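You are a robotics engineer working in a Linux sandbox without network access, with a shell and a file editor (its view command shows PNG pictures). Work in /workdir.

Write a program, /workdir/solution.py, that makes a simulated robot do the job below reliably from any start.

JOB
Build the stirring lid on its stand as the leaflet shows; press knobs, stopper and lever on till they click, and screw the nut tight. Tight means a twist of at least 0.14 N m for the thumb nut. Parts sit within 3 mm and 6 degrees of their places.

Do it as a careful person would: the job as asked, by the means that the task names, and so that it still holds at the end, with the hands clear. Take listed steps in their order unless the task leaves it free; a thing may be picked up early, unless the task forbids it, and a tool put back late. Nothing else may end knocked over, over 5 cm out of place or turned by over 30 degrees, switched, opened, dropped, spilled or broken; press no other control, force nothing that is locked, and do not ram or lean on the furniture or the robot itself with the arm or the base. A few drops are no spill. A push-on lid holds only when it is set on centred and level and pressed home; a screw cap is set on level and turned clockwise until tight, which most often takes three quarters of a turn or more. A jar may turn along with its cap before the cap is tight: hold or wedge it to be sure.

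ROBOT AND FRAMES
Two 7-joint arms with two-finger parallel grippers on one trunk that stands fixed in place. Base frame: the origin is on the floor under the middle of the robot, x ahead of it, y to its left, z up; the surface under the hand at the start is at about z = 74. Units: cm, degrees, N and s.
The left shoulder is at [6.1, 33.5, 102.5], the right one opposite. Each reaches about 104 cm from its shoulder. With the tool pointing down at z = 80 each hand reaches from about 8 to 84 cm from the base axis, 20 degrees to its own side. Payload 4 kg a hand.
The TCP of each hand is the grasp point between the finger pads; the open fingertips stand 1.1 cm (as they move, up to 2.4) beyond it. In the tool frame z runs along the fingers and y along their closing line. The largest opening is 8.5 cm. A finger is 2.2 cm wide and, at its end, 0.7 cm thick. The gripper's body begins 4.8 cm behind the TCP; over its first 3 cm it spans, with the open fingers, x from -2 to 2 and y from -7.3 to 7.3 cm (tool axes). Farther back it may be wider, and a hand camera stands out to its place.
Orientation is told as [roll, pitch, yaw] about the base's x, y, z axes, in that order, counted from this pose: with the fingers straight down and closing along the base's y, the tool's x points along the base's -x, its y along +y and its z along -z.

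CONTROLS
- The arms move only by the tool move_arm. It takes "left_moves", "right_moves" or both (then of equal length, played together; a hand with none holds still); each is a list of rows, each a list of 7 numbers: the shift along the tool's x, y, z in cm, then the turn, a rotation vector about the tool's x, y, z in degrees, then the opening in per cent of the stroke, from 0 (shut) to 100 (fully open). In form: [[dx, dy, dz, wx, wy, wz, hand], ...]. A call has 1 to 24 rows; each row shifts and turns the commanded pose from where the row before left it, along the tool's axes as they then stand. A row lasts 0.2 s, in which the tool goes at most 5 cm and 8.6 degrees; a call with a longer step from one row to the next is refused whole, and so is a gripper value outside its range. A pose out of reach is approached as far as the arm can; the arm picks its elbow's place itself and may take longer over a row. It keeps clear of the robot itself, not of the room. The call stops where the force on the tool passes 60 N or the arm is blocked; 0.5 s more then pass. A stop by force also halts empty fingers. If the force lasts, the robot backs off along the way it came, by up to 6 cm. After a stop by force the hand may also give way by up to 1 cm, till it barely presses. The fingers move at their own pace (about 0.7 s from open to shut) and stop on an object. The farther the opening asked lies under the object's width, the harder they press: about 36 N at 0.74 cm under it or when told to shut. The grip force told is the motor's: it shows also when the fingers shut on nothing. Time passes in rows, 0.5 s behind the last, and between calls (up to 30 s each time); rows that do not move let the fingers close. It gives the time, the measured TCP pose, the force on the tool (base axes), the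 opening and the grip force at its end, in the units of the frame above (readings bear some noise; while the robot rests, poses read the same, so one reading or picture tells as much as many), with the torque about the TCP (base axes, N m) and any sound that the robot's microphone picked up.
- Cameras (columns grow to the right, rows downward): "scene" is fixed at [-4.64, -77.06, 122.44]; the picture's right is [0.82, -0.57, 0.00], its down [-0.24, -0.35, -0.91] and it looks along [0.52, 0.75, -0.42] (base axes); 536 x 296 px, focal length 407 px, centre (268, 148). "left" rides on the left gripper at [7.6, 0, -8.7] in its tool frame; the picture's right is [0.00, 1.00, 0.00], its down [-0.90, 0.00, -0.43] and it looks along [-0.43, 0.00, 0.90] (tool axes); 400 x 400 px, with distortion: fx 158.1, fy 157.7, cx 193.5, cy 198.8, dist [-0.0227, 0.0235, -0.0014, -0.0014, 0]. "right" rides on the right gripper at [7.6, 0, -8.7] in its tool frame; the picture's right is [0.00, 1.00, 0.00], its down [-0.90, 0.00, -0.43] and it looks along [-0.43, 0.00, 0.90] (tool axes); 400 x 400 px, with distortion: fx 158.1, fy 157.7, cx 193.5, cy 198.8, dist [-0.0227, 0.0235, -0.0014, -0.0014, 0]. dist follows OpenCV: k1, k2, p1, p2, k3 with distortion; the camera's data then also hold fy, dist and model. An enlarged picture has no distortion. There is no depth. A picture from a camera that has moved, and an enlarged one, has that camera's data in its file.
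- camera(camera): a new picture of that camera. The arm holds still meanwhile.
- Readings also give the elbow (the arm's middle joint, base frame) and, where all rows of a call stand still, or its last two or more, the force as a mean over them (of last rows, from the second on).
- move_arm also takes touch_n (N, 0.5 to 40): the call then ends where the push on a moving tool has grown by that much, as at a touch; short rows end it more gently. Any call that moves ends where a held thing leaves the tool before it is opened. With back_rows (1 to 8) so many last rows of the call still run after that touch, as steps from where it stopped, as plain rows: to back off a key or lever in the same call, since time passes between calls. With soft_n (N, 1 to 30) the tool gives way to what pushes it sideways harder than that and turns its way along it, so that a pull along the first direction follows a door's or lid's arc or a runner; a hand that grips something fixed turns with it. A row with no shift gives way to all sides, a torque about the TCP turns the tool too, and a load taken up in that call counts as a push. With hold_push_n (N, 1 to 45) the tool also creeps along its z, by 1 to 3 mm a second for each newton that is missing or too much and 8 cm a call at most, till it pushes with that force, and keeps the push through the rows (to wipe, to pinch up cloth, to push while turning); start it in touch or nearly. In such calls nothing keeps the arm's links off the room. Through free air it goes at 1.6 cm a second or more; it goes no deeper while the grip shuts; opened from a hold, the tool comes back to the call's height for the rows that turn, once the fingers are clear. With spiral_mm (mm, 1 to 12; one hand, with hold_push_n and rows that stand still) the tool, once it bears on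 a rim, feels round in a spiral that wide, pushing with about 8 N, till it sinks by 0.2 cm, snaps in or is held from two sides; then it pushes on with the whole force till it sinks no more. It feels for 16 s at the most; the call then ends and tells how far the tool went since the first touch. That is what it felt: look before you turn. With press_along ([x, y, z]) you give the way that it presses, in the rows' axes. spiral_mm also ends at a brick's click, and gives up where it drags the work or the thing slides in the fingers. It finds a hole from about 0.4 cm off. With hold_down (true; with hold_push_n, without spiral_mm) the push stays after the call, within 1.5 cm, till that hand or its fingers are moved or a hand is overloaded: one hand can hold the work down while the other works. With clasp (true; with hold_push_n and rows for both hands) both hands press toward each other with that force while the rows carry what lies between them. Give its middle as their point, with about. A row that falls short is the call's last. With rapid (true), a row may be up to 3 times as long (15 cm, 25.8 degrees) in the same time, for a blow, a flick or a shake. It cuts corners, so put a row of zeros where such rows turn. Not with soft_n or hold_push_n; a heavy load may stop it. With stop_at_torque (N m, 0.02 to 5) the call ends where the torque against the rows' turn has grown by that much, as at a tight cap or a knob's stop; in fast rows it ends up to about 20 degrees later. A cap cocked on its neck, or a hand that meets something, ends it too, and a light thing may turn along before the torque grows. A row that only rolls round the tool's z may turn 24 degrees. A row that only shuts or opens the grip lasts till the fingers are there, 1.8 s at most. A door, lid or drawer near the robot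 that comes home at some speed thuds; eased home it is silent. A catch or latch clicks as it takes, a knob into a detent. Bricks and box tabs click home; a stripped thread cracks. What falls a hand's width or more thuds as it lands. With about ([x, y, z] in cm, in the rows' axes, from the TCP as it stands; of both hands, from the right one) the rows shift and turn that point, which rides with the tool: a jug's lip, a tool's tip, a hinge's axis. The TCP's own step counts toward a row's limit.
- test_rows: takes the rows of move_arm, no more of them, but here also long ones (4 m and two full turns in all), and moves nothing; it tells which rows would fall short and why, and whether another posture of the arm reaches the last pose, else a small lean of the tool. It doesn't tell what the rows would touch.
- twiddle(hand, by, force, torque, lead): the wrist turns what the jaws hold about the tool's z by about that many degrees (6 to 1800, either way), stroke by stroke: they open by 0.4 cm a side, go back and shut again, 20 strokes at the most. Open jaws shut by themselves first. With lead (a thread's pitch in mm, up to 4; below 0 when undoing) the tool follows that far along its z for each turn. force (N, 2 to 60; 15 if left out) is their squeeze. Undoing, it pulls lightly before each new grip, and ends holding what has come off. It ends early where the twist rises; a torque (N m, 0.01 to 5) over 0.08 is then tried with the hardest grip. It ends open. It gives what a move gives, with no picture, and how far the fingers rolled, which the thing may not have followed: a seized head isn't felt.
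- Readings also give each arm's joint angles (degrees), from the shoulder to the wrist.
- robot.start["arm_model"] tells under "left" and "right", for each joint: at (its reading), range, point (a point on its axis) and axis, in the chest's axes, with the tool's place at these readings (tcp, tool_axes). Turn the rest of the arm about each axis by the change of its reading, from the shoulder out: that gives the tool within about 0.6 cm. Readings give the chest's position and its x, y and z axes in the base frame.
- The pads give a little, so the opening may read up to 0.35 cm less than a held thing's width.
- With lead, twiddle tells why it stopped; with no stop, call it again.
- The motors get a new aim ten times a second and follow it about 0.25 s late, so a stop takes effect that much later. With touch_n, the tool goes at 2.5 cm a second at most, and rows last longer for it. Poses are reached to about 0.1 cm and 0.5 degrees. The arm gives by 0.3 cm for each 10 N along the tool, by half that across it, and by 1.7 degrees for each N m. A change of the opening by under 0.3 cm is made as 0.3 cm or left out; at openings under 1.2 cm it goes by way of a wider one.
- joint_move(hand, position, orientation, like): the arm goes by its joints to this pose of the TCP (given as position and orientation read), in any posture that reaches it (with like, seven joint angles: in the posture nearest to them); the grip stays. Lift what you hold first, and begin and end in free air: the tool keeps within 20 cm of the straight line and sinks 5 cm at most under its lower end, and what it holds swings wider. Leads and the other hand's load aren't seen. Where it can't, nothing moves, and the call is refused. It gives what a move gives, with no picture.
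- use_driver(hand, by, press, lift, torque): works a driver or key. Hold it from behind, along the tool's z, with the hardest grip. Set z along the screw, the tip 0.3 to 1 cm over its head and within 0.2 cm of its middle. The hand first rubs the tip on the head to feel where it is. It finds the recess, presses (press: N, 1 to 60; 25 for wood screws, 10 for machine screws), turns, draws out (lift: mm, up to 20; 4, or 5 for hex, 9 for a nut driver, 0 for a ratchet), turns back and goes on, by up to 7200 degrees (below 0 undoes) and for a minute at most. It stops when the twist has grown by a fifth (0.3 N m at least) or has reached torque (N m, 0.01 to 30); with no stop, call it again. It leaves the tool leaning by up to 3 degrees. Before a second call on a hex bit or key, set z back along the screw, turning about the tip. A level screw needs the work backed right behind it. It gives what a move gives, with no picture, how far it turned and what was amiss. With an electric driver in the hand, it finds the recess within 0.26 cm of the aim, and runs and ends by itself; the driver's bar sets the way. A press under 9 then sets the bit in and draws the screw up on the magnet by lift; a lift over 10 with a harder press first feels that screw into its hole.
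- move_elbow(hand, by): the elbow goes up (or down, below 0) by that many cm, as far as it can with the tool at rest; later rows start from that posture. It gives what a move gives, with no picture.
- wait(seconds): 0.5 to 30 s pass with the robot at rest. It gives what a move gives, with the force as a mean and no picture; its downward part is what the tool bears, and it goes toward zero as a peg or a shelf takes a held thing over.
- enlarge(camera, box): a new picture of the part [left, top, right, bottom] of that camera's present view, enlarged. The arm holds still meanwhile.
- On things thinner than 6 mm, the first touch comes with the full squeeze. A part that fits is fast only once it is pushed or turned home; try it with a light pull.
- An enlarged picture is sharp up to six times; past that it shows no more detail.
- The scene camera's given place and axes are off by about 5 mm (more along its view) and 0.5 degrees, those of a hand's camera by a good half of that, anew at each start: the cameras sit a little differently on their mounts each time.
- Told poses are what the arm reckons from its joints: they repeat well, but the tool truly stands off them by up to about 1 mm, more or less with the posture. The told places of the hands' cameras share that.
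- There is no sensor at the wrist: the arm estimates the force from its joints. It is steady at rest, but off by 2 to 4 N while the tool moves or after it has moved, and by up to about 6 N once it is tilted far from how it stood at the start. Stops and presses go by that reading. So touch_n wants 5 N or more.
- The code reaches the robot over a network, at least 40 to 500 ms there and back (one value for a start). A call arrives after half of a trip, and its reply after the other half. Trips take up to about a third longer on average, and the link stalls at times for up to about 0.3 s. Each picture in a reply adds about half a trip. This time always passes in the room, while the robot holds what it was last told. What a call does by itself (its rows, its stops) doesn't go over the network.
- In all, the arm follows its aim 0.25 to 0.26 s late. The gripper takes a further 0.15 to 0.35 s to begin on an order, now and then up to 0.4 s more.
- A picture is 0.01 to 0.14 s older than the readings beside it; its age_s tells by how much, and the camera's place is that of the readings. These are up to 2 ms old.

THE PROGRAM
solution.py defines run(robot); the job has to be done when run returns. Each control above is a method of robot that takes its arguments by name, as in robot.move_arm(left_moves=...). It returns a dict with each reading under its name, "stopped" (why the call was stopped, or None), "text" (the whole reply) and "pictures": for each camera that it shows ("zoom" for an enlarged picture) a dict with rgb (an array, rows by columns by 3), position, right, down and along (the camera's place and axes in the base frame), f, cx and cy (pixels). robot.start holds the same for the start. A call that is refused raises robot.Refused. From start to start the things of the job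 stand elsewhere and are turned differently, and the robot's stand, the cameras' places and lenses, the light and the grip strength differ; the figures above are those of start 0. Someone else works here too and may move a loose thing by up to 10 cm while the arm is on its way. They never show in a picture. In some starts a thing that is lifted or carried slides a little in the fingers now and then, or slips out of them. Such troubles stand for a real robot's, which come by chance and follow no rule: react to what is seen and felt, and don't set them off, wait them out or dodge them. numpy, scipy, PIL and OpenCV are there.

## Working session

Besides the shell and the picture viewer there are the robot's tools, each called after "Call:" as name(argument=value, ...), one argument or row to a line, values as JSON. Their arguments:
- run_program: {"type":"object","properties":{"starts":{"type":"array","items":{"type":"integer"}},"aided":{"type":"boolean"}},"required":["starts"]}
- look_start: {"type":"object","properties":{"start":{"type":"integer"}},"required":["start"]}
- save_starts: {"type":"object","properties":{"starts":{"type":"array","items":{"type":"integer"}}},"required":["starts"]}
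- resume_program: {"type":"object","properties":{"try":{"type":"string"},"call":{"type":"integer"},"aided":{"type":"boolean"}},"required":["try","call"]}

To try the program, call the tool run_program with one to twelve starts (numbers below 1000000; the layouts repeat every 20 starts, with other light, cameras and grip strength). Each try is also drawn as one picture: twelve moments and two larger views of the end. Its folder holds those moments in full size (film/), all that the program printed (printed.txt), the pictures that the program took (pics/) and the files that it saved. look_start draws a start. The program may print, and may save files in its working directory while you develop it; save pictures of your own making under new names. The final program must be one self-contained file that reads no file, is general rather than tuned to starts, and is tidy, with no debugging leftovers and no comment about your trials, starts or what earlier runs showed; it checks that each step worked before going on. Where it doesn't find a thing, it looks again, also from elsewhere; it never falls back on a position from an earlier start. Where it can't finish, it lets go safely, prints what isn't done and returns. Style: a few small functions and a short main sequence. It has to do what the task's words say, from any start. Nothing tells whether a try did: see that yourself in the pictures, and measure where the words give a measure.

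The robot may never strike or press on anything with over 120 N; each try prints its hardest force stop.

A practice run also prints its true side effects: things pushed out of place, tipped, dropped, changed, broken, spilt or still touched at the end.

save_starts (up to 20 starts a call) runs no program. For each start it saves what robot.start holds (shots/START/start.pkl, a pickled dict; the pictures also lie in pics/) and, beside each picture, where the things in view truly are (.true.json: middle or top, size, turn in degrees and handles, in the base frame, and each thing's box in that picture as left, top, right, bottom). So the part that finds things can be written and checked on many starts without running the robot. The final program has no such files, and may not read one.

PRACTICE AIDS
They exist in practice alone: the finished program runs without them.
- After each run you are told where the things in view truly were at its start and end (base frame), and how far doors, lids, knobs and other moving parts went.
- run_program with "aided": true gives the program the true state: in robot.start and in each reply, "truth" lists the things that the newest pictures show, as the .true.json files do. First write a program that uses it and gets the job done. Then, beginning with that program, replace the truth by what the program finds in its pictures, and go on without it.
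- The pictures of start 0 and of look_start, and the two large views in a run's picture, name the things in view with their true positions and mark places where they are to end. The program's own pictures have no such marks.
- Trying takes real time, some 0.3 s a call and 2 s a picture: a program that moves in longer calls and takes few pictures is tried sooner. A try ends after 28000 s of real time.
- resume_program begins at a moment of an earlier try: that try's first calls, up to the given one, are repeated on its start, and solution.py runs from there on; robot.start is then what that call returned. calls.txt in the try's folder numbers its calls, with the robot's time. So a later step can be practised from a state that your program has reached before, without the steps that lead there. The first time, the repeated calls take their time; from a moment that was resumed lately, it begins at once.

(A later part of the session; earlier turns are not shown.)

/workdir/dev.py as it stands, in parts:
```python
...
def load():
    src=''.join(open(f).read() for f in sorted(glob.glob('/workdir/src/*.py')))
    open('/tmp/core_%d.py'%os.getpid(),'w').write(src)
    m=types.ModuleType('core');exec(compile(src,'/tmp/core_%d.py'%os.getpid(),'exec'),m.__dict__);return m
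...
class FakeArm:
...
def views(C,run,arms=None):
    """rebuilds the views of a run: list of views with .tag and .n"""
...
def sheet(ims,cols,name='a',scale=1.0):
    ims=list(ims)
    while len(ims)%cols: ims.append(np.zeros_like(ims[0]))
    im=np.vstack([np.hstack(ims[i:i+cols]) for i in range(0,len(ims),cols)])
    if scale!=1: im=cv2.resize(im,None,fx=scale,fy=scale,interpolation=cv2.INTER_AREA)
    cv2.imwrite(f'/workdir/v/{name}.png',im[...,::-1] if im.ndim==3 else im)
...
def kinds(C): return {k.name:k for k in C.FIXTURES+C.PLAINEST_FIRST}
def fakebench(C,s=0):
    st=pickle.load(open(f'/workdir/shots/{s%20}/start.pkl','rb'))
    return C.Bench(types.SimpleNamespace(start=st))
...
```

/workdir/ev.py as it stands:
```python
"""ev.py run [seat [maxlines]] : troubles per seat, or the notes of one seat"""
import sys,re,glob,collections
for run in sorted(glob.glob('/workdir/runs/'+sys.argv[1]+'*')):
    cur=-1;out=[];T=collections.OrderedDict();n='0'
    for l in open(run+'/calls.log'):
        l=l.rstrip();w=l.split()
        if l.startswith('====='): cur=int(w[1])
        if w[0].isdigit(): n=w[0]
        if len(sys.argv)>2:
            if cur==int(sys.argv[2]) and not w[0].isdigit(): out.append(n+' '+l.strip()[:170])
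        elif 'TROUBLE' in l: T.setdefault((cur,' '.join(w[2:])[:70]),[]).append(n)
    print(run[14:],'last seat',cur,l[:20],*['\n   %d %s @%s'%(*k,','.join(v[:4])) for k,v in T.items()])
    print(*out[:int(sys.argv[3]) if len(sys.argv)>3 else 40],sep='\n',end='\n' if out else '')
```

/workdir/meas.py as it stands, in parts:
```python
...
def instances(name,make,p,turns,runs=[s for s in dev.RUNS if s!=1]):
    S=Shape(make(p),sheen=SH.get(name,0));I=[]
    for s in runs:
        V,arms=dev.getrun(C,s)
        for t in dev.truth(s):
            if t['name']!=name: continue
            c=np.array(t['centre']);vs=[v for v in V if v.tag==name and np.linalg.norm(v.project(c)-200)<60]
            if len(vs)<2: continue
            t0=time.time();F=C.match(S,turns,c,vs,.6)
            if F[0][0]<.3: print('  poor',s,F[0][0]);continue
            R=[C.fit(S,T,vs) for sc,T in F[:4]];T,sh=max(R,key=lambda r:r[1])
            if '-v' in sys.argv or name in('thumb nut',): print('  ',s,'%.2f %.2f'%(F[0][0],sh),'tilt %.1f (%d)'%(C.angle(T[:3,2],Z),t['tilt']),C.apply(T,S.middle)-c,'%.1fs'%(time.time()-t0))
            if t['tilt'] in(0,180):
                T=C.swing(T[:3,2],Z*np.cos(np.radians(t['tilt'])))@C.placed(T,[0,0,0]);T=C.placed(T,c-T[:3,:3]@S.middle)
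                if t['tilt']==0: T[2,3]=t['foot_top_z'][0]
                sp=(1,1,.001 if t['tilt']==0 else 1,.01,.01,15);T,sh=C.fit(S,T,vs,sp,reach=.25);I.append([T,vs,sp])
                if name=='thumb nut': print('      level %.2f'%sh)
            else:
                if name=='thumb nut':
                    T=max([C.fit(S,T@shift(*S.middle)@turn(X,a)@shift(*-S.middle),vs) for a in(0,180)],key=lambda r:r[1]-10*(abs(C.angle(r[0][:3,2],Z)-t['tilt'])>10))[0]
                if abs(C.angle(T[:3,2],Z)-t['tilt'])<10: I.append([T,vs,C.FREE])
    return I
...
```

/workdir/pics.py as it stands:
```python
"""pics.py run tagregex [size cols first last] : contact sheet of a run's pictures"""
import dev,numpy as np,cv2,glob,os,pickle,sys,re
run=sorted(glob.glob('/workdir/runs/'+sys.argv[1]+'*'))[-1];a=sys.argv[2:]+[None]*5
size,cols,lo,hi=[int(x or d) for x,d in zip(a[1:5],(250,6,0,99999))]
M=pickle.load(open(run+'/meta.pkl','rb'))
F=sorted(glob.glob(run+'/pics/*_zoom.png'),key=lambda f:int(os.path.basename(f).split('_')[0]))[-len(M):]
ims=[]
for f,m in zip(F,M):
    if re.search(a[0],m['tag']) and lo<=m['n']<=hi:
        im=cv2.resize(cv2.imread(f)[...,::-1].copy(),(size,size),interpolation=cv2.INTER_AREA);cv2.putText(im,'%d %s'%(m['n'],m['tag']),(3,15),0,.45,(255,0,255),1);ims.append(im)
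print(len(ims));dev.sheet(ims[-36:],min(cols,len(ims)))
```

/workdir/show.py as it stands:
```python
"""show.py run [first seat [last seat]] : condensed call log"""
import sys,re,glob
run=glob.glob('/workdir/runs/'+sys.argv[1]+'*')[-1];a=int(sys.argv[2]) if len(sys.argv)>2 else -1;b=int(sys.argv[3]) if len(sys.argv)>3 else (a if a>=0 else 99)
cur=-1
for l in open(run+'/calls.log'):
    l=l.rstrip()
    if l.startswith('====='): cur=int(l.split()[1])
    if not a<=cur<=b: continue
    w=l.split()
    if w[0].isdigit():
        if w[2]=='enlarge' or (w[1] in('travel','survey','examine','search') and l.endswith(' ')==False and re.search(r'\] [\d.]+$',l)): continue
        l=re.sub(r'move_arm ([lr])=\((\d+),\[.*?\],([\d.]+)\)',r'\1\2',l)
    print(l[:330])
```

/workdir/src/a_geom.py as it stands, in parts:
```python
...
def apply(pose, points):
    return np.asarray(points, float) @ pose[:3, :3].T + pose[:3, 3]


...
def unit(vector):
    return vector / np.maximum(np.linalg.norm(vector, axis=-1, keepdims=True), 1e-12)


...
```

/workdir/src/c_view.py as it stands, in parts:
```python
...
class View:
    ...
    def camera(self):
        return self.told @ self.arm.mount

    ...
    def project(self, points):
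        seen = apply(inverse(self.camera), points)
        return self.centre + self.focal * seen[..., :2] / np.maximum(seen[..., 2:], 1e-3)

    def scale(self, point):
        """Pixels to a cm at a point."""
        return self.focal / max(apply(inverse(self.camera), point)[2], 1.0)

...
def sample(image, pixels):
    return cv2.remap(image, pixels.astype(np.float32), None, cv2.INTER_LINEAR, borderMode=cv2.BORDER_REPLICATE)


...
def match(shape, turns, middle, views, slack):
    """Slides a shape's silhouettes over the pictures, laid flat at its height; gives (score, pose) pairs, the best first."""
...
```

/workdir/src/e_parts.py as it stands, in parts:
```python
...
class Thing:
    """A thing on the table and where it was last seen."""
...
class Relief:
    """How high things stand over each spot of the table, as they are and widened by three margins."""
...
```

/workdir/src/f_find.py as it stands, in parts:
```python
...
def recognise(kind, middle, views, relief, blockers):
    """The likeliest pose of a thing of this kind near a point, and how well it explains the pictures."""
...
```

```bash
cd /workdir && python3 show.py 020_start2 11 11 | cut -c1-300 | head -70
```

```text
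===== 11 long spring
   recognise long spring 0.89 [44.92 -5.22 75.98] t0.0 y-6.8 ERR [-0.08 -0.02 -0.12] true t0 y76
   plan_move l 0.4 w1.4 pick(0.2 tilt 0 yaw -172 o2.6) place(0.2 tilt 0 yaw -151 o2.6) end tilt 180
776 close_on l1 -> [38.03,46.05,111.88] [0.2,-0.4,-100.1] [-0.5,-1.5,-1.2] 2.56
   fit long spring 0.92 [44.81 -5.2  75.98] t180.0 y40.0 moved [-0.11  0.02  0.  ] ERR [-0.19  0.   -0.12] true t0 y76
783 close_on l2 -> [44.82,-5.21,80.26] [0.0,-0.4,-171.8] [-0.5,-0.8,-0.4] 2.56
784 close_on l12 touch_n=6.0 -> [44.81,-5.2,77.73] [-0.1,0.0,-172.1] [-0.7,-0.7,-1.5] 2.56
   lower 0.00
785 close_on l1 -> [44.81,-5.2,77.73] [-0.1,0.0,-172.1] [-0.5,-0.7,-1.5] 1.34
786 take l5 -> [44.82,-5.2,81.22] [-0.1,0.0,-172.1] [-0.6,0.1,-0.7] 1.34
   fit long spring 0.37 [44.81 -5.18 79.48] t179.8 y8.2 moved [-0.01  0.02  0.01] ERR [-0.19  0.02 -0.12] true t0 y77
   fit lid 0.81 [52.94 16.33 82.84] t0.0 y-90.6 moved [0.   0.03 0.  ] ERR [-0.06  0.03 -0.06] true t0 y-90
   fit long spring 0.52 [52.79 19.14 91.84] t179.8 y29.4 moved [-0.19  0.17  0.06] ERR [-0.31  0.04 -0.06] true t1 y98
791 insert l2 -> [53.12,18.73,91.67] [-0.2,0.3,-150.9] [-0.1,-0.9,0.1] 1.34
   fit lid 0.81 [52.94 16.33 82.84] t0.0 y-90.6 moved [-0.01 -0.    0.  ] ERR [-0.06  0.03 -0.06] true t0 y-90
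   fit long spring 0.51 [52.96 18.91 89.96] t179.7 y29.4 moved [ 0.02 -0.   -0.01] ERR [-0.34  0.11 -0.14] true t0 y98
794 insert l2 -> [53.16,18.84,91.35] [0.1,-0.1,-150.9] [0.1,-0.2,-0.3] 1.34
795 insert l9 touch_n=6.0 -> [53.22,18.81,91.03] [0.1,-0.1,-150.9] [0.0,0.1,0.4] 1.34 stopped in row 7 (left hand): the force on the tool changed by as much as was asked; the commanded pose now lies on the row's line, as far along as the tool got
   lower 0.78
796 insert l3 hold_push_n=8.0 press_along=[0.0009250784143978457,-0.0024890948187105346,0.9999964743122401] spiral_mm=4.0 -> [53.3,18.89,91.0] [0.0,0.2,-151.1] [-0.8,-0.7,8.3] 1.34  the left tool went since the first touch: [0.07, 0.06, -0.01]
797 insert l7 touch_n=6.0 -> [53.33,18.92,91.01] [0.2,0.4,-151.1] [1.0,-1.9,0.4] 1.34 stopped in row 5 (left hand): the force on the tool changed by as much as was asked; the commanded pose now lies on the row's line, as far along as the tool got
   lower 0.76
798 insert l5 -> [53.25,18.97,92.5] [0.0,-0.3,-151.1] [0.1,0.0,-0.9] 1.34
   fit lid 0.82 [52.86 16.38 82.84] t0.0 y-89.3 moved [-0.08  0.05  0.  ] ERR [-0.04 -0.02 -0.06] true t0 y-89
   fit long spring 0.47 [53.07 19.14 90.79] t179.6 y29.2 moved [-0.    0.01 -0.  ] ERR [-0.33  0.04 -0.11] true t0 y98
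801 insert l2 -> [52.98,18.83,91.64] [0.0,0.2,-149.3] [0.4,-1.0,0.7] 1.34
   fit lid 0.84 [52.84 16.39 82.84] t0.0 y-89.4 moved [-0.02  0.01  0.  ] ERR [-0.06 -0.01 -0.06] true t0 y-89
   fit long spring 0.47 [52.8  19.04 89.92] t179.9 y31.0 moved [-0.01  0.05 -0.01] ERR [-0.3   0.14 -0.08] true t0 y100
804 insert l2 -> [52.94,18.91,91.35] [0.0,0.2,-149.7] [-0.7,0.1,0.0] 1.34
805 insert l9 touch_n=6.0 -> [53.03,18.87,90.25] [0.0,0.2,-149.8] [0.5,0.0,-0.4] 1.34
   lower 0.00
806 insert l24 touch_n=6.0 -> [53.09,18.84,90.12] [0.0,0.2,-149.8] [-0.2,-0.7,0.3] 1.34 stopped in row 5 (left hand): the force on the tool changed by as much as was asked; the commanded pose now lies on the row's line, as far along as the tool got
   lower 3.17
807 insert l6 -> [52.98,18.83,92.57] [0.0,0.2,-149.8] [-0.8,-0.7,0.2] 1.34
   fit lid 0.83 [52.92 16.32 82.84] t0.0 y-90.3 moved [ 0.08 -0.07  0.  ] ERR [-0.08  0.02 -0.06] true t0 y-90
   fit long spring 0.47 [52.82 19.   90.86] t179.9 y30.5 moved [ 0.    0.01 -0.  ] ERR [-0.38  0.1  -0.04] true t0 y100
810 insert l2 -> [53.07,18.83,91.63] [0.2,-0.2,-150.3] [-0.6,-1.8,0.9] 1.34
   fit lid 0.80 [52.94 16.34 82.84] t0.0 y-90.3 moved [0.02 0.02 0.  ] ERR [-0.06  0.04 -0.06] true t0 y-90
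   fit long spring 0.47 [52.91 18.99 89.92] t179.7 y30.0 moved [ 0.01  0.   -0.01] ERR [-0.29  0.09 -0.08] true t0 y99
813 insert l2 -> [53.15,18.81,91.37] [0.0,0.2,-150.8] [-0.2,-0.7,-0.5] 1.34
814 insert l9 touch_n=6.0 -> [53.16,18.84,91.01] [0.0,0.2,-150.8] [-0.5,-0.9,0.3] 1.34 stopped in row 6 (left hand): the force on the tool changed by as much as was asked; the commanded pose now lies on the row's line, as far along as the tool got
   lower 0.76
815 insert l3 hold_push_n=8.0 press_along=[-0.004319255560240907,-0.0007690426830795413,0.9999903762560702] spiral_mm=4.0 -> [53.41,18.67,91.0] [0.1,0.3,-150.9] [-0.4,-0.4,8.6] 1.34  the left tool went since the first touch: [0.13, -0.1, -0.01]
816 insert l7 touch_n=6.0 -> [53.38,18.7,91.01] [-0.1,0.2,-150.9] [-0.1,-1.0,-0.3] 1.34 stopped in row 5 (left hand): the force on the tool changed by as much as was asked; the commanded pose now lies on the row's line, as far along as the tool got
   lower 0.76
817 insert l5 -> [53.32,18.72,92.49] [-0.1,0.2,-150.9] [0.5,-1.1,-1.2] 1.34
   TROUBLE insert the long spring does not go down on its seat
818 put_away l4 -> [53.27,18.72,93.54] [-0.1,0.2,-150.9] [0.2,-1.1,-0.9] 1.34
820 put_away l14 touch_n=6.0 -> [39.31,14.71,76.51] [-0.2,0.2,148.9] [0.1,0.1,3.3] 1.34
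   lower 0.17
821 let_go l1 -> [39.29,14.75,76.4] [-0.2,0.2,148.9] [0.5,-0.7,0.4] 2.56
822 let_go l6 -> [39.3,14.73,80.38] [-0.2,0.3,148.9] [0.1,-0.5,-0.3] 2.56
   recognise long spring 0.91 [39.51 14.62 74.78] t0.0 y-21.8 ERR [ 0.01 -0.08 -0.12] true t0 y38
   plan_move l 0.3 w1.4 pick(0.1 tilt 0 yaw -112 o2.6) place(0.2 tilt 0 yaw -45 o2.6) end tilt 180
831 close_on l1 -> [33.43,3.09,79.83] [-0.3,14.9,-150.5] [-0.6,-1.7,-0.3] 2.56
   fit long spring 0.90 [39.41 14.51 74.78] t180.0 y-122.2 moved [-0.1  -0.11  0.  ] ERR [-0.09 -0.19 -0.12] true t0 y38
834 close_on l2 -> [39.32,14.48,78.99] [0.1,0.1,-112.1] [0.0,0.2,-0.2] 2.56
835 close_on l11 touch_n=6.0 -> [39.53,14.57,76.48] [-0.4,0.2,-112.1] [0.1,-0.9,0.2] 2.56
   lower -0.05
836 close_on l1 -> [39.52,14.57,76.48] [-0.4,0.2,-112.1] [0.0,-1.0,0.2] 1.41
837 take l5 -> [39.48,14.55,80.0] [-0.4,0.1,-112.0] [0.1,-0.6,-0.3] 1.41
   fit long spring 0.33 [39.37 14.45 78.33] t179.6 y-111.7 moved [-0.07 -0.02  0.03] ERR [-0.13 -0.15 -0.07] true t1 y38
   fit lid 0.78 [52.98 16.38 82.84] t0.0 y-90.0 moved [0.04 0.05 0.  ] ERR [-0.02 -0.02 -0.06] true t0 y-90
   fit long spring 0.19 [52.97 18.97 91.87] t179.8 y-45.3 moved [ 0.01 -0.04  0.03] ERR [ 0.17 -0.13 -0.13] true t0 y104
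844 insert l2 -> [52.85,19.08,91.66] [0.1,-0.4,-45.1] [-0.7,-0.3,-0.5] 1.41
   fit lid 0.74 [52.97 16.36 82.84] t0.0 y-90.1 moved [-0.01 -0.02  0.  ] ERR [-0.03 -0.04 -0.06] true t0 y-90
   fit long spring 0.35 [52.81 18.88 89.96] t179.6 y-44.8 moved [-0.12 -0.13  0.  ] ERR [ 0.01 -0.22 -0.14] true t1 y104
847 insert l2 -> [52.89,19.05,91.29] [0.0,0.0,-45.6] [-0.6,-1.1,0.0] 1.34
848 insert l8 touch_n=6.0 -> [52.95,19.07,90.21] [0.0,0.1,-45.1] [-0.2,-0.8,-0.4] 1.34
   lower -0.03
```

```bash
cd /workdir && cat stats.py; python3 stats.py 020 0.2 2>&1 | tail -60; python3 pics.py 020_start2 'close_on|check_hold|glance' 300 5 776 850
```

```text
"""stats.py runglob : shares and errors of fits by kind and situation"""
import sys,glob,re,collections,numpy as np
S=collections.defaultdict(list)
for g in sys.argv[1].split(','):
  for f in glob.glob('runs/'+g+'*/calls.log'):
    tag=prev=''
    for l in open(f):
        w=l.split()
        if w[0].isdigit():
            tag=w[1];n=w[0]
            if w[2]!='enlarge': prev=tag
            if tag in('take','insert','set_down','close_on'): stage=tag
            continue
        m=re.match(r'\s+(fit|recognise) ([a-z ]+) (-?[\d.]+) .*?(moved \[(.*?)\])? ERR \[(.*?)\]',l)
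        if not m: continue
        sit={'glance':'after' if prev in('let_go','push_home') else 'before','check_hold':'lift' if prev=='take' else 'hand','sight_base':'base','examine':'exam'}.get(tag)
        if sit: S[m[2],sit].append((float(m[3]),np.linalg.norm(np.array(m[6].split(),float)),np.linalg.norm(np.array((m[5] or '0').split(),float)),f[5:-10]+':'+n))
for k in sorted({k for k,_ in S}):
    o=[]
    for sit in('exam','before','lift','hand','after'):
        v=S[k,sit]
        if v: a=np.array([x[:3] for x in v]);o.append('%s s%.2f/%.2f e%.2f/%.2f m%.2f'%(sit,a[:,0].min(),np.median(a[:,0]),np.median(a[:,1]),a[:,1].max(),a[:,2].max()))
    print(k.ljust(12),*o,sep=' | ')
if len(sys.argv)>2:
    for (k,sit),v in sorted(S.items()):
        b=['%s s%.2f e%.2f m%.2f'%(x[3][4:].replace('start',''),*x[:3]) for x in v if x[1]>float(sys.argv[2]) and sit in('exam','before','after')]
        if b: print(k,sit,*b[:6],sep=' | ')
drive bar    | exam s0.84/0.86 e0.10/0.14 m0.00 | before s0.56/0.87 e0.11/0.94 m0.26 | lift s0.74/0.86 e0.13/0.17 m0.07 | hand s0.79/0.86 e0.14/0.23 m0.07 | after s0.65/0.95 e0.12/0.92 m0.44
knob         | exam s0.53/0.70 e0.12/0.23 m0.00 | before s0.45/0.68 e0.12/0.24 m0.26 | lift s0.29/0.55 e0.14/0.45 m0.31 | hand s0.24/0.58 e0.12/0.54 m0.23 | after s0.52/0.65 e0.11/0.23 m0.09
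lever        | exam s0.86/0.87 e0.09/0.17 m0.00 | before s0.85/0.93 e0.07/0.12 m0.15 | lift s0.68/0.81 e0.09/0.17 m0.07 | hand s0.71/0.82 e0.07/0.14 m0.08 | after s0.83/0.89 e0.07/0.12 m0.06
lid          | exam s0.45/0.81 e0.07/5.22 m0.00 | before s0.50/0.84 e0.11/5.22 m0.11 | lift s0.47/0.72 e0.12/5.10 m0.13 | hand s0.35/0.64 e0.14/5.27 m0.09 | after s0.55/0.84 e0.11/5.30 m0.19
link frame   | exam s0.87/0.90 e0.08/0.13 m0.00 | before s0.83/0.86 e0.09/0.13 m0.12 | lift s0.90/0.94 e0.12/0.13 m0.09 | hand s0.86/0.89 e0.09/0.24 m0.17 | after s0.77/0.81 e0.14/0.19 m0.11
long spring  | exam s0.85/0.86 e0.12/0.18 m0.00 | before s0.66/0.89 e0.16/0.24 m0.15 | lift s0.32/0.40 e0.18/0.23 m0.08 | hand s0.19/0.34 e0.27/0.39 m0.26 | after s0.00/0.45 e0.10/0.87 m0.10
paddle       | exam s0.39/0.47 e0.08/0.23 m0.00 | before s0.72/0.83 e0.10/0.24 m0.04 | lift s0.66/0.76 e0.11/0.17 m0.08 | hand s0.35/0.58 e0.11/0.21 m0.09 | after s0.57/0.71 e0.10/0.18 m0.09
seal         | exam s0.88/0.95 e0.08/0.19 m0.00 | before s0.96/0.98 e0.09/0.13 m0.08 | lift s0.19/0.77 e0.11/1.91 m0.16 | hand s0.00/0.64 e0.10/26.86 m0.10 | after s0.00/0.91 e0.11/22.99 m0.06
short spring | exam s0.91/0.95 e0.09/0.16 m0.00 | before s0.81/0.93 e0.09/0.20 m0.23 | lift s0.86/0.99 e0.12/0.21 m0.08 | hand s0.90/0.92 e0.10/0.24 m0.08 | after s0.80/0.93 e0.18/0.27 m0.11
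shutter      | exam s0.58/0.71 e0.10/0.20 m0.00 | before s0.74/0.76 e0.13/0.19 m0.22 | lift s0.66/0.70 e0.14/0.37 m0.18 | hand s0.56/0.73 e0.14/0.35 m0.08 | after s0.53/0.63 e0.18/0.25 m0.09
stopper      | exam s0.00/0.71 e0.16/25.78 m0.00 | before s0.72/0.92 e0.10/0.36 m0.29 | lift s0.21/0.60 e0.12/0.33 m0.19 | hand s0.13/0.41 e0.10/0.25 m0.26 | after s0.11/0.13 e0.10/0.19 m0.09
thumb nut    | exam s0.62/0.87 e0.13/0.18 m0.00 | before s0.68/0.85 e0.15/0.25 m0.20 | lift s0.34/0.51 e0.13/0.27 m0.11 | hand s0.23/0.46 e0.11/0.21 m0.17 | after s0.65/0.77 e0.14/0.25 m0.13
washer       | exam s0.72/0.73 e0.12/0.13 m0.00 | before s1.00/1.00 e0.12/0.14 m0.18 | lift s0.76/0.94 e0.14/0.17 m0.16 | hand s0.44/0.88 e0.14/0.18 m0.07 | after s0.11/0.98 e0.14/1.01 m0.49
drive bar | after | 5:1039 s0.70 e0.92 m0.30 | 5:1083 s0.68 e0.88 m0.32
drive bar | before | 5:1087 s0.56 e0.94 m0.26
knob | after | 8:479 s0.68 e0.23 m0.07 | 8:588 s0.74 e0.20 m0.04
knob | before | 5:242 s0.86 e0.20 m0.04 | 5:312 s0.81 e0.24 m0.05 | 4:189 s0.57 e0.20 m0.03 | 4:360 s0.68 e0.20 m0.06 | 8:255 s0.51 e0.23 m0.25 | 2:356 s0.57 e0.23 m0.26
knob | exam | 9:462 s0.78 e0.23 m0.00 | 5:231 s0.62 e0.21 m0.00 | 5:302 s0.86 e0.23 m0.00 | 5:379 s0.71 e0.21 m0.00 | 5:430 s0.66 e0.20 m0.00
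lid | after | 3:158 s0.55 e5.30 m0.11
lid | before | 3:137 s0.50 e5.22 m0.01
lid | exam | 9:133 s0.78 e0.21 m0.00 | 3:133 s0.45 e5.22 m0.00
long spring | after | 5:924 s0.00 e0.87 m0.00
long spring | before | 2:782 s0.92 e0.22 m0.11 | 2:833 s0.90 e0.24 m0.15
paddle | before | 9:102 s0.72 e0.24 m0.01
paddle | exam | 9:99 s0.39 e0.23 m0.00
seal | after | 5:895 s0.00 e22.99 m0.00
short spring | after | 5:818 s0.83 e0.27 m0.11 | 8:725 s0.94 e0.26 m0.03 | 2:695 s0.89 e0.20 m0.08
short spring | before | 8:707 s1.00 e0.20 m0.23
shutter | after | 9:619 s0.73 e0.20 m0.04 | 5:786 s0.69 e0.21 m0.00 | 4:673 s0.63 e0.25 m0.01
shutter | exam | 5:760 s0.69 e0.20 m0.00
stopper | before | 5:597 s0.93 e0.32 m0.29 | 4:518 s0.72 e0.36 m0.28 | 8:598 s0.97 e0.24 m0.09
stopper | exam | 5:625 s0.34 e7.68 m0.00 | 5:637 s0.00 e8.08 m0.00 | 4:533 s0.00 e6.19 m0.00 | 4:544 s0.00 e6.26 m0.00 | 3:649 s0.10 e1.57 m0.00 | 3:662 s0.03 e1.39 m0.00
thumb nut | after | 9:938 s0.65 e0.23 m0.06 | 8:969 s0.68 e0.25 m0.09
thumb nut | before | 4:966 s0.73 e0.20 m0.20 | 4:1005 s0.68 e0.25 m0.14
washer | after | 5:1002 s0.11 e1.01 m0.49
12
```

View /workdir/v/a.png

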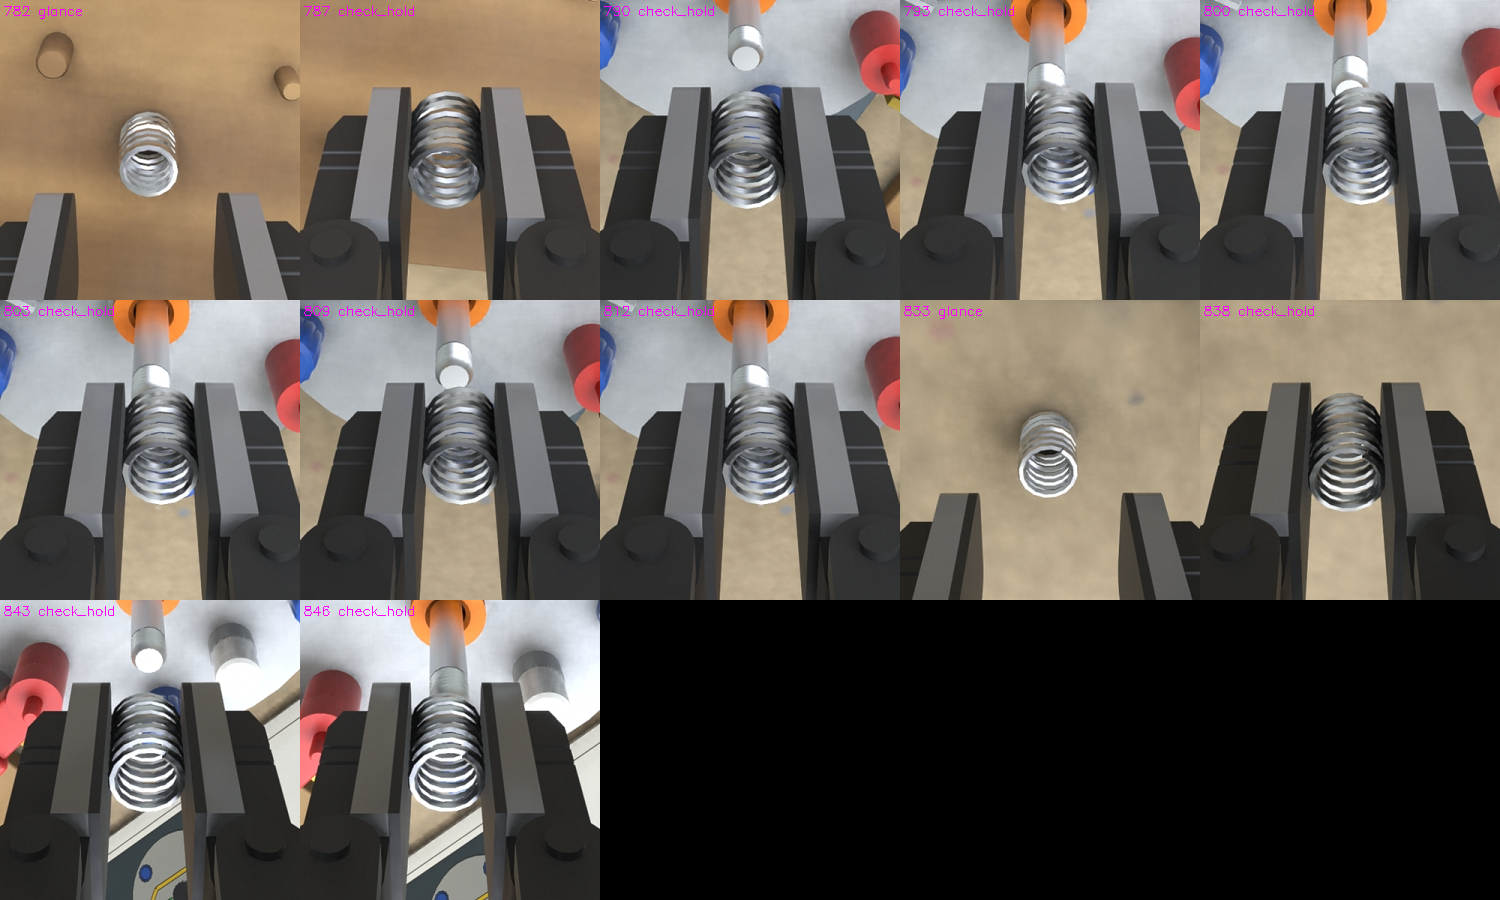

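```bash
cd /workdir && for r in runs/019_* runs/020_*; do awk -v r=${r#runs/} '/^[0-9]/{n=$1" "$2" "$3} /SLIDE/{print r, n, $0}' $r/calls.log; done | sed 's/  */ /g' | cut -c1-170 | head -70
```

```text
020_start1 785 screw_down twiddle SLIDE thumb nut tool [-0.17 -0.01 0.25] world [-0.16 0.02 -0.25] tilt -1 true t1 y-38 w3.53
020_start2 364 travel joint_move SLIDE knob tool [ 0.02 -0.04 0.01] world [0.02 0.04 0.01] tilt 6 true t4 y69 w1.47
020_start2 982 screw_down twiddle SLIDE thumb nut tool [-0.12 -0.06 0.18] world [ 0.07 0.12 -0.18] tilt -1 true t0 y-60 w3.65
020_start4 276 set_down move_arm SLIDE knob tool [ 0.03 -0.21 0.02] world [ 0.18 -0.1 -0.04] tilt -0 true t0 y-154 w1.48
020_start4 1046 screw_down twiddle SLIDE thumb nut tool [ 0.16 -0.13 0.05] world [ 0.13 -0.16 -0.05] tilt -0 true t0 y-9 w3.55
020_start4 1048 screw_down twiddle SLIDE thumb nut tool [-0.01 0.06 0.3 ] world [-0.05 0.01 -0.3 ] tilt 0 true t0 y-8 w3.55
020_start5 206 travel joint_move SLIDE lid tool [-0.21 0. -0.08] world [-0.09 -0.16 0.13] tilt -0 true t0 y-91 w2.12
020_start5 250 travel joint_move SLIDE knob tool [0.09 0.02 0.05] world [0.04 0.08 0.06] tilt 7 true t4 y-89 w1.48
020_start5 465 set_down move_arm SLIDE knob tool [-0.09 -0.18 0.04] world [-0.11 -0.17 0.01] tilt 1 true t1 y131 w1.48
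020_start5 496 travel joint_move SLIDE knob tool [ 0.18 -0.12 0.03] world [-0.21 -0.07 -0.03] tilt -0 true t0 y-111 w1.48
020_start5 610 set_down move_arm SLIDE stopper tool [ 0.12 0.15 -0.06] world [-0.04 -0.15 0.13] tilt -1 true t0 y139 w1.25
020_start5 879 travel move_arm SLIDE seal tool [ 0. -0.07 8.07] world [-0.03 -0.05 -8.07] tilt -0 true t0 y49 w1.48
020_start5 880 travel joint_move SLIDE seal tool [ 6.39 -9.51 3.84] world [-8.82 -7.34 -3.79] tilt 0 true t0 y49 w1.48
020_start5 881 travel joint_move SLIDE seal tool [ 9.48 -3.85 4.77] world [-9.53 -3.74 -4.76] tilt -0 true t0 y49 w1.48
020_start5 882 travel move_arm SLIDE seal tool [ 0.02 0.09 -1.4 ] world [-0.02 0.09 1.4 ] tilt 0 true t0 y49 w1.48
020_start5 885 insert move_arm SLIDE seal tool [ 0.1 -0.23 -2.11] world [-0.12 -0.23 2.11] tilt 0 true t0 y49 w1.48
020_start5 889 insert move_arm SLIDE seal tool [-0.08 0.01 -1.18] world [0.07 0.02 1.18] tilt -0 true t0 y49 w1.48
020_start5 890 insert move_arm SLIDE seal tool [-0.03 0.06 -3.6 ] world [0.03 0.08 3.6 ] tilt 0 true t0 y49 w1.48
020_start5 891 insert move_arm SLIDE seal tool [-0.01 -0.02 -0.58] world [ 0.01 -0.02 0.58] tilt 0 true t0 y49 w1.48
020_start5 1077 screw_down twiddle SLIDE thumb nut tool [-0.03 0.01 0.24] world [-0.01 0.03 -0.24] tilt -1 true t0 y93 w3.57
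020_start8 231 travel joint_move SLIDE knob tool [-0.01 0.08 0.01] world [ 0.01 0.06 -0.06] tilt 39 true t109 y-71 w1.40
020_start8 232 travel joint_move SLIDE knob tool [-0.04 -0.01 0.01] world [ 0.03 -0.02 0.01] tilt 65 true t141 y-62 w1.36
020_start8 233 travel joint_move SLIDE knob tool [ 0.02 0.04 -0.01] world [ 0. 0.04 -0.01] tilt 72 true t177 y-53 w1.36
020_start8 324 travel joint_move SLIDE knob tool [-0.2 0.16 -0.04] world [ 0.2 -0.1 0.14] tilt 0 true t1 y48 w1.47
020_start8 433 set_down move_arm SLIDE knob tool [ 0.2 -0.03 -0.06] world [ 0.07 -0.08 0.19] tilt 2 true t2 y86 w1.47
020_start8 540 travel joint_move SLIDE knob tool [ 0.17 -0.09 -0.04] world [ 0.13 -0.03 0.15] tilt 1 true t1 y86 w1.47
020_start9 313 travel joint_move SLIDE knob tool [ 0.16 0.17 -0.03] world [-0.21 -0.04 -0.1 ] tilt 3 true t3 y43 w1.54
020_start9 805 travel joint_move SLIDE link frame tool [ 0.03 -0.05 -0.02] world [0.03 0.05 0.02] tilt 4 true t2 y179 w4.19
020_start9 815 insert move_arm SLIDE link frame tool [-0.05 0.02 -0.03] world [-0.02 0.05 0.03] tilt -4 true t0 y90 w4.19
020_start9 921 travel joint_move SLIDE thumb nut tool [-0.02 -0.14 -0.01] world [0.14 0.02 0.01] tilt 4 true t2 y-108 w2.40
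```

```bash
cd /workdir && python3 show.py 020_start8 2 2 | cut -c1-200 | head -48; python3 pics.py 020_start8 '.' 300 5 205 262
```

```text
===== 2 knob
   recognise knob 0.70 [ 36.36 -17.84  76.1 ] t180.0 y165.1 ERR [-0.04  0.06 -0.1 ] true t0 y-90
   hole_shows -0.34
   plan_move l 0.5 w1.5 pick(0.2 tilt 0 yaw 90 o2.7) place(0.2 tilt 0 yaw 120 o2.7) end tilt 0
173 close_on l1 -> [37.97,45.97,111.92] [-0.2,0.1,179.9] [-0.5,1.4,1.0] 2.76
   fit knob 0.68 [ 36.4  -17.87  76.1 ] t0.0 y93.5 moved [ 0.04 -0.03  0.  ] ERR [ 0.    0.03 -0.1 ] true t0 y-90
181 close_on l2 -> [36.41,-17.92,80.32] [-0.2,-0.1,90.4] [0.1,0.6,1.7] 2.76
182 close_on l11 touch_n=6.0 -> [36.45,-17.96,77.84] [-0.2,-0.1,90.4] [0.2,0.5,2.0] 2.76
   lower -0.00
183 close_on l1 -> [36.46,-17.96,77.86] [-0.2,-0.1,89.9] [0.6,1.5,1.7] 1.47
184 take l5 -> [36.41,-17.94,81.34] [-0.2,-0.1,89.9] [0.3,2.0,0.3] 1.47
   fit knob 0.62 [ 36.41 -17.83  79.59] t0.1 y89.8 moved [-0.    0.02  0.02] ERR [ 0.01  0.07 -0.11] true t1 y-90
   fit lid 0.80 [47.91  1.19 82.8 ] t0.0 y-89.9 moved [-0.08 -0.1   0.  ] ERR [ 0.01 -0.01 -0.1 ] true t0 y-90
   fit knob 0.77 [51.61  1.07 87.14] t0.3 y120.1 moved [-0.1  -0.02  0.03] ERR [-0.19  0.07 -0.16] true t1 y-43
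189 insert l2 -> [51.89,0.72,87.02] [-0.4,-0.2,120.2] [-0.2,0.7,0.8] 1.47
   fit lid 0.68 [47.93  1.19 82.8 ] t0.0 y-90.0 moved [ 0.02 -0.    0.  ] ERR [ 0.03 -0.01 -0.1 ] true t0 y-90
   fit knob 0.82 [51.74  0.82 85.31] t0.3 y120.1 moved [-0.    0.02  0.01] ERR [-0.06  0.02 -0.09] true t0 y-43
192 insert l2 -> [51.9,0.68,86.69] [0.1,-0.1,120.2] [-0.2,0.1,1.2] 1.47
193 insert l9 touch_n=6.0 -> [51.83,0.8,85.57] [0.1,-0.1,120.2] [-0.4,0.5,1.2] 1.47
   lower -0.01
194 insert l3 touch_n=6.0 -> [51.83,0.8,85.52] [0.1,-0.1,120.2] [-0.9,0.5,3.7] 1.47
   lower 0.14
195 insert l3 hold_push_n=21.0 press_along=[0.0017474245045771076,-0.00348114486698026,0.9999924140402342] -> [51.81,0.81,85.38] [0.0,-0.1,120.2] [-6.1,4.0,19.2] 1.47  heard: snap
196 let_go l1 -> [51.81,0.8,85.38] [0.0,-0.1,120.2] [-0.7,-0.3,0.5] 2.76
197 let_go l5 -> [51.88,0.73,88.38] [0.0,-0.1,120.2] [-0.1,1.2,-0.2] 2.76
   fit lid 0.77 [47.95  1.19 82.8 ] t0.0 y-90.5 moved [0.02 0.   0.  ] ERR [-0.05 -0.01 -0.1 ] true t0 y-90
   fit knob 0.73 [51.74  0.87 83.68] t0.0 y-92.8 moved [-0.01  0.06  0.  ] ERR [-0.06 -0.03 -0.12] true t0 y-43
STATE 3 call 199 cpu 47
13
```

View /workdir/v/a.png

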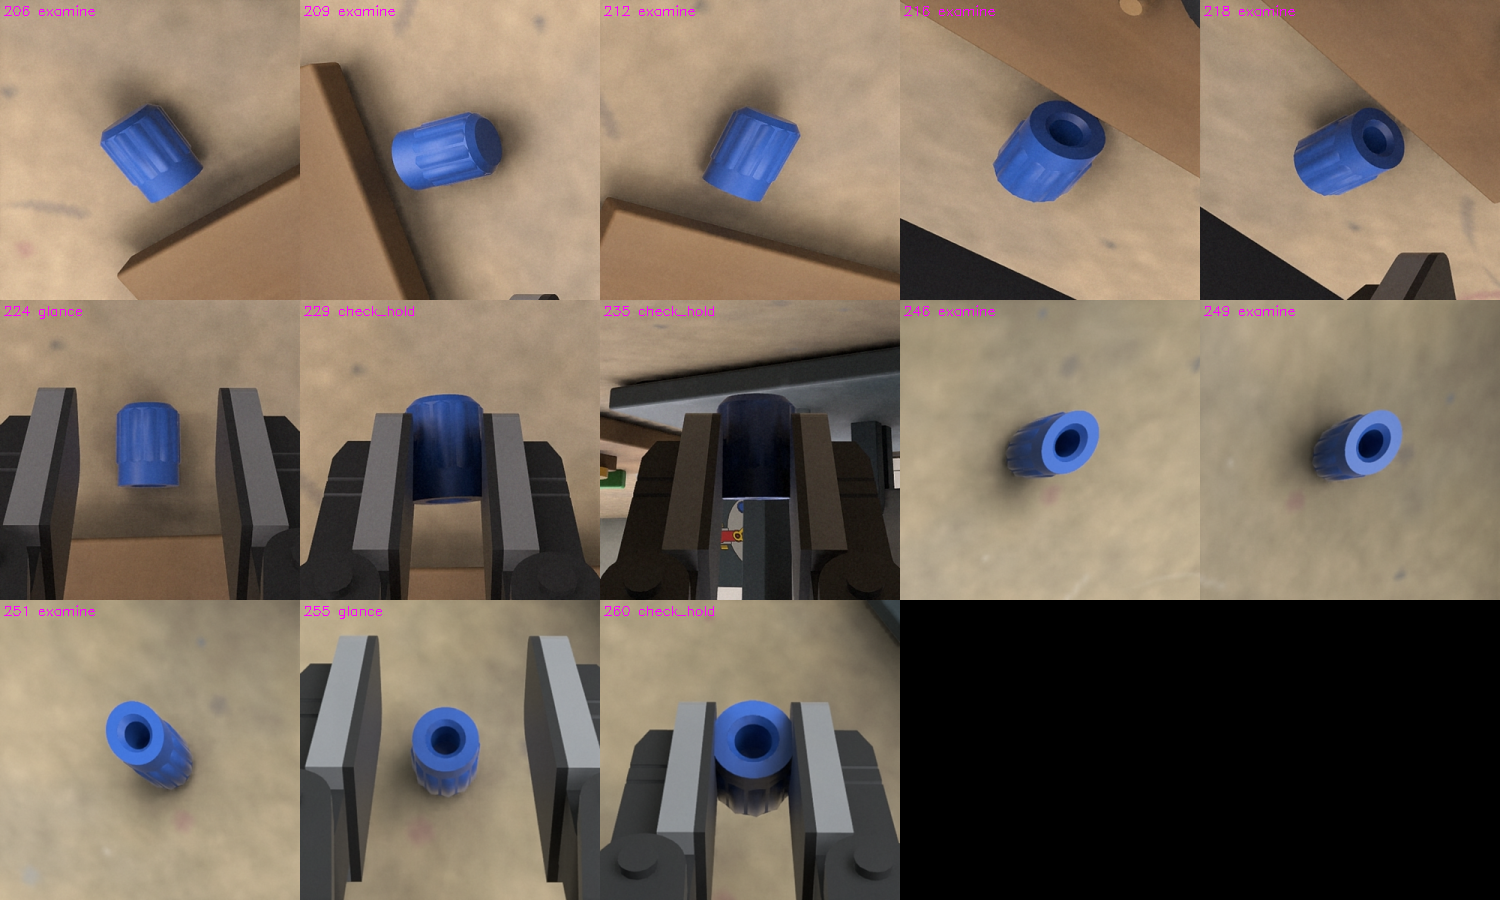

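```bash
cd /workdir && python3 ev.py 020_start8 3 30; grep -h hole_shows runs/020_*/calls.log | awk '{printf "%s ",$2}'
```

```text
020_start8 last seat 15 cpu 199
199 ===== 3 knob
212 recognise knob 0.70 [ 30.85 -28.62  74.71] t90.0 y0.9 ERR [0.05 0.08 0.01] true t90 y-91
212 hole_shows -0.01
216 hole_shows -0.00
216 hole_shows -0.00
218 hole_shows 0.08
218 plan_move r 5.6 w1.5 pick(2.5 tilt 45 yaw -2 o2.7) place(1.3 tilt 45 yaw -30 o2.7) end tilt 0
224 fit knob 0.72 [ 30.76 -28.6   74.71] t90.0 y-2.0 moved [-0.09  0.01 -0.  ] ERR [-0.04  0.1   0.01] true t90 y-91
226 lower 0.09
229 fit knob 0.72 [ 30.73 -28.77  78.21] t90.2 y170.4 moved [-0.   -0.12 -0.  ] ERR [0.03 0.03 0.01] true t90 y-87
231 SLIDE knob tool [-0.01  0.08  0.01] world [ 0.01  0.06 -0.06] tilt 39 true t109 y-71 w1.40
232 SLIDE knob tool [-0.04 -0.01  0.01] world [ 0.03 -0.02  0.01] tilt 65 true t141 y-62 w1.36
233 SLIDE knob tool [ 0.02  0.04 -0.01] world [ 0.    0.04 -0.01] tilt 72 true t177 y-53 w1.36
235 fit knob 0.24 [34.47  3.95 77.73] t0.3 y-29.9 moved [-0.02 -0.   -0.13] ERR [-0.13 -0.05 -0.07] true t177 y-53
237 lower 0.31
251 recognise knob 0.63 [34.69  3.99 74.9 ] t0.0 y-28.8 ERR [ 0.09 -0.11 -0.1 ] true t180 y-53
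251 hole_shows -0.65
251 plan_move l 4.1 w1.5 pick(1.9 tilt 60 yaw -119 o2.7) place(0.8 tilt 30 yaw 60 o2.7) end tilt 90
255 fit knob 0.51 [34.76  4.24 74.9 ] t180.0 y94.5 moved [0.07 0.24 0.  ] ERR [ 0.16  0.14 -0.1 ] true t180 y-53
257 lower -0.04
260 fit knob 0.39 [34.86  4.25 78.5 ] t179.8 y61.2 moved [0.13 0.05 0.05] ERR [ 0.26  0.25 -0.  ] true t180 y-53
264 fit knob 0.67 [34.57  3.98 77.91] t90.3 y-113.2 moved [0.09 0.06 0.2 ] ERR [ 0.07  0.08 -0.09] true t90 y150
266 lower 0.31
275 recognise knob 0.74 [34.61  3.78 74.71] t90.0 y57.5 ERR [ 0.11 -0.02  0.01] true t90 y149
275 hole_shows 0.05
279 hole_shows 0.10
279 plan_move l 1.8 w1.9 pick(0.1 tilt 0 yaw -31 o3.1) place(0.8 tilt 30 yaw 75 o3.1) end tilt 90
284 fit knob 0.88 [34.65  3.75 74.71] t90.0 y-30.2 moved [ 0.05 -0.03 -0.  ] ERR [ 0.15 -0.05  0.01] true t90 y149
286 lower -0.03
289 fit knob 0.79 [34.64  3.77 78.26] t90.0 y-30.0 moved [0.05 0.01 0.02] ERR [ 0.14 -0.03 -0.04] true t90 y150
-0.37 0.06 0.12 -0.35 0.08 0.34 0.02 0.10 -0.36 -0.42 -0.64 -0.64 0.05 0.10 0.02 0.02 0.02 0.07 -0.36 -0.34 0.02 0.07 -0.35 0.02 0.10 0.01 0.01 0.01 0.06 0.35 0.43 0.01 0.10 0.03 0.07 0.33 0.04 0.10 0.33 0.02 0.02 0.17 0.02 0.08 -0.35 0.06 0.02 0.10 -0.36 0.03 0.03 0.19 0.36 0.01 0.08 -0.36 0.06 0.15 0.03 0.07 0.35 0.08 0.01 0.08 -0.35 -0.65 0.03 -0.12 0.01 0.04 0.04 0.07 -0.44 0.01 0.09 -0.36 0.06 0.14 -0.36 0.01 0.07 0.02 0.02 0.02 0.02 0.02 0.01 -0.11 -0.37 0.02 0.00 0.16 -0.37 -0.43 0.35 -0.38 0.02 0.02 0.17 -0.35 0.05 0.12 0.01 0.06 0.35 -0.34 -0.01 -0.00 -0.00 0.08 -0.65 0.05 0.10 0.02 0.06 -0.35 0.02 0.02 0.16 0.02 0.10 0.34 0.03 0.03 0.18 0.02 0.07 -0.35 0.42 0.05 0.13 0.01 0.01 0.01 0.04 0.04 0.04 -0.37 -0.02 -0.09 -0.36 0.01 0.09 -0.37 0.00 0.09 0.01 0.01 0.01 0.04 0.04 0.04 -0.35 -0.28 
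```

```bash
cd /workdir && cat > hole.py <<'E'
import dev,numpy as np,cv2,glob,re,pickle,types,os
C=dev.load();K=dev.kinds(C)
def state(run,seat):
    D=pickle.load(open(f'{run}/state_{seat}.pkl','rb'));b=dev.fakebench(C,int(run.split('start')[-1]));b.table=D['table'];b.unseen=0.
    for a,d in zip(b.arms,D['arms']): vars(a).update(d)
    for n,d in D['things']: t=C.Thing(K[n]);vars(t).update(d);b.things.append(t)
    return b
out=[]
for run in sorted(glob.glob('runs/020_*'))+sorted(glob.glob('runs/019_*')):
    if not os.path.exists(run+'/state_2.pkl'): continue
    b=state(run,2);V,_=dev.views(C,run,{a.side:a for a in b.arms});V={v.n:v for v in V}
    grp=[];cases=[]
    for l in open(run+'/calls.log'):
        w=l.split()
        if w[0].isdigit():
            if w[1]=='examine' and w[2]=='enlarge': grp.append(int(w[0]))
            elif w[1] not in('travel','examine'): grp=[]
        m=re.match(r'\s+recognise (knob|thumb nut) ([\d.]+) \[(.*?)\]',l)
        if m and grp and float(m[2])>.35: cases.append((m[1],np.array(m[3].split(),float),list(grp),grp))
    for name,mid,first,allv in cases:
        k=K[name];th=min(b.all(k),key=lambda t:np.linalg.norm(t.middle-mid) if t.pose is not None else 99)
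        fix=[(t.shape,t.pose) for t in b.things if t.kind in C.FIXTURES];rel=C.Relief([t for t in b.things if t.kind in C.FIXTURES],b.table)
        pose,sh=C.recognise(k,mid,[V[n] for n in first[-3:]],rel,fix)
        for n in allv:
            v=V[n]
            for end in(pose,pose@k.flip):
                f=C.unit(v.camera[:3,3]-end[:3,3])@-end[:3,2]
                if f>.3:
                    r=k.shape.corners[:,0].max();g=np.linspace(-r,r,64);P=np.stack(np.meshgrid(g,g,0),-1)[:,:,0]
                    out.append((name,run[5:]+':%d'%n,f,C.sample(v.smooth,v.project(C.apply(end,P))),v.scale(end[:3,3])))
    print(run,len(out),flush=True)
pickle.dump(out,open('/tmp/holes.pkl','wb'))
E
OMP_NUM_THREADS=1 timeout 550 python3 hole.py | tail -2
```

```text
Traceback (most recent call last):
  File "/workdir/hole.py", line 11, in <module>
    b=state(run,2);V,_=dev.views(C,run,{a.side:a for a in b.arms});V={v.n:v for v in V}
                       ~~~~~~~~~^^^^^^^^^^^^^^^^^^^^^^^^^^^^^^^^^^
  File "/workdir/dev.py", line 46, in views
    a.told=C.placed(T@C.DOWN,r[a.side+'_position']);a.width=r[a.side+'_gripper_width']
    ^^^^^^
AttributeError: property 'told' of 'Arm' object has no setter
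```

```bash
cd /workdir && python3 - <<'E'
s=open('hole.py').read()
s=s.replace("V,_=dev.views(C,run,{a.side:a for a in b.arms})","A={a.side:dev.FakeArm(a.side) for a in b.arms};[vars(A[a.side]).update(mount=a.mount,skew=a.skew,balance=a.balance) for a in b.arms];V,_=dev.views(C,run,A)")
open('hole.py','w').write(s)
E
OMP_NUM_THREADS=1 timeout 550 python3 hole.py | tail -2
cat > hole2.py <<'E'
import dev,numpy as np,cv2,pickle
O=pickle.load(open('/tmp/holes.pkl','rb'))
g=np.linspace(-1,1,64);x,y=np.meshgrid(g,g);rr=np.hypot(x,y)
def metric(im,name):
    L=np.log(im.sum(2)+10);m=rr<.55
    A=np.column_stack([np.ones(m.sum()),x[m],y[m]])
    return L[m].std(),(L[m]-A@np.linalg.lstsq(A,L[m],rcond=None)[0]).std()
for name in('knob','thumb nut'):
    R=sorted([(metric(o[3],name),o) for o in O if o[0]==name and o[2]>.45],key=lambda p:p[0][0]);print(name,len(R))
    ims=[]
    for m,o in R:
        im=cv2.resize((255*(o[3]/255)**.7).astype('u1'),(90,90));cv2.putText(im,'%.2f %.2f'%m,(0,10),0,.35,(255,255,0),1);cv2.putText(im,'f%.2f'%o[2],(0,86),0,.35,(255,255,0),1);ims.append(im)
    if len(ims)>160: ims=ims[:60:3]+ims[60:][:140]
    dev.sheet(ims,16,'a' if name=='knob' else 'b')
E
python3 hole2.py
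```

```text
runs/019_start3 333
runs/019_start7 413
knob 264
thumb nut 39
```

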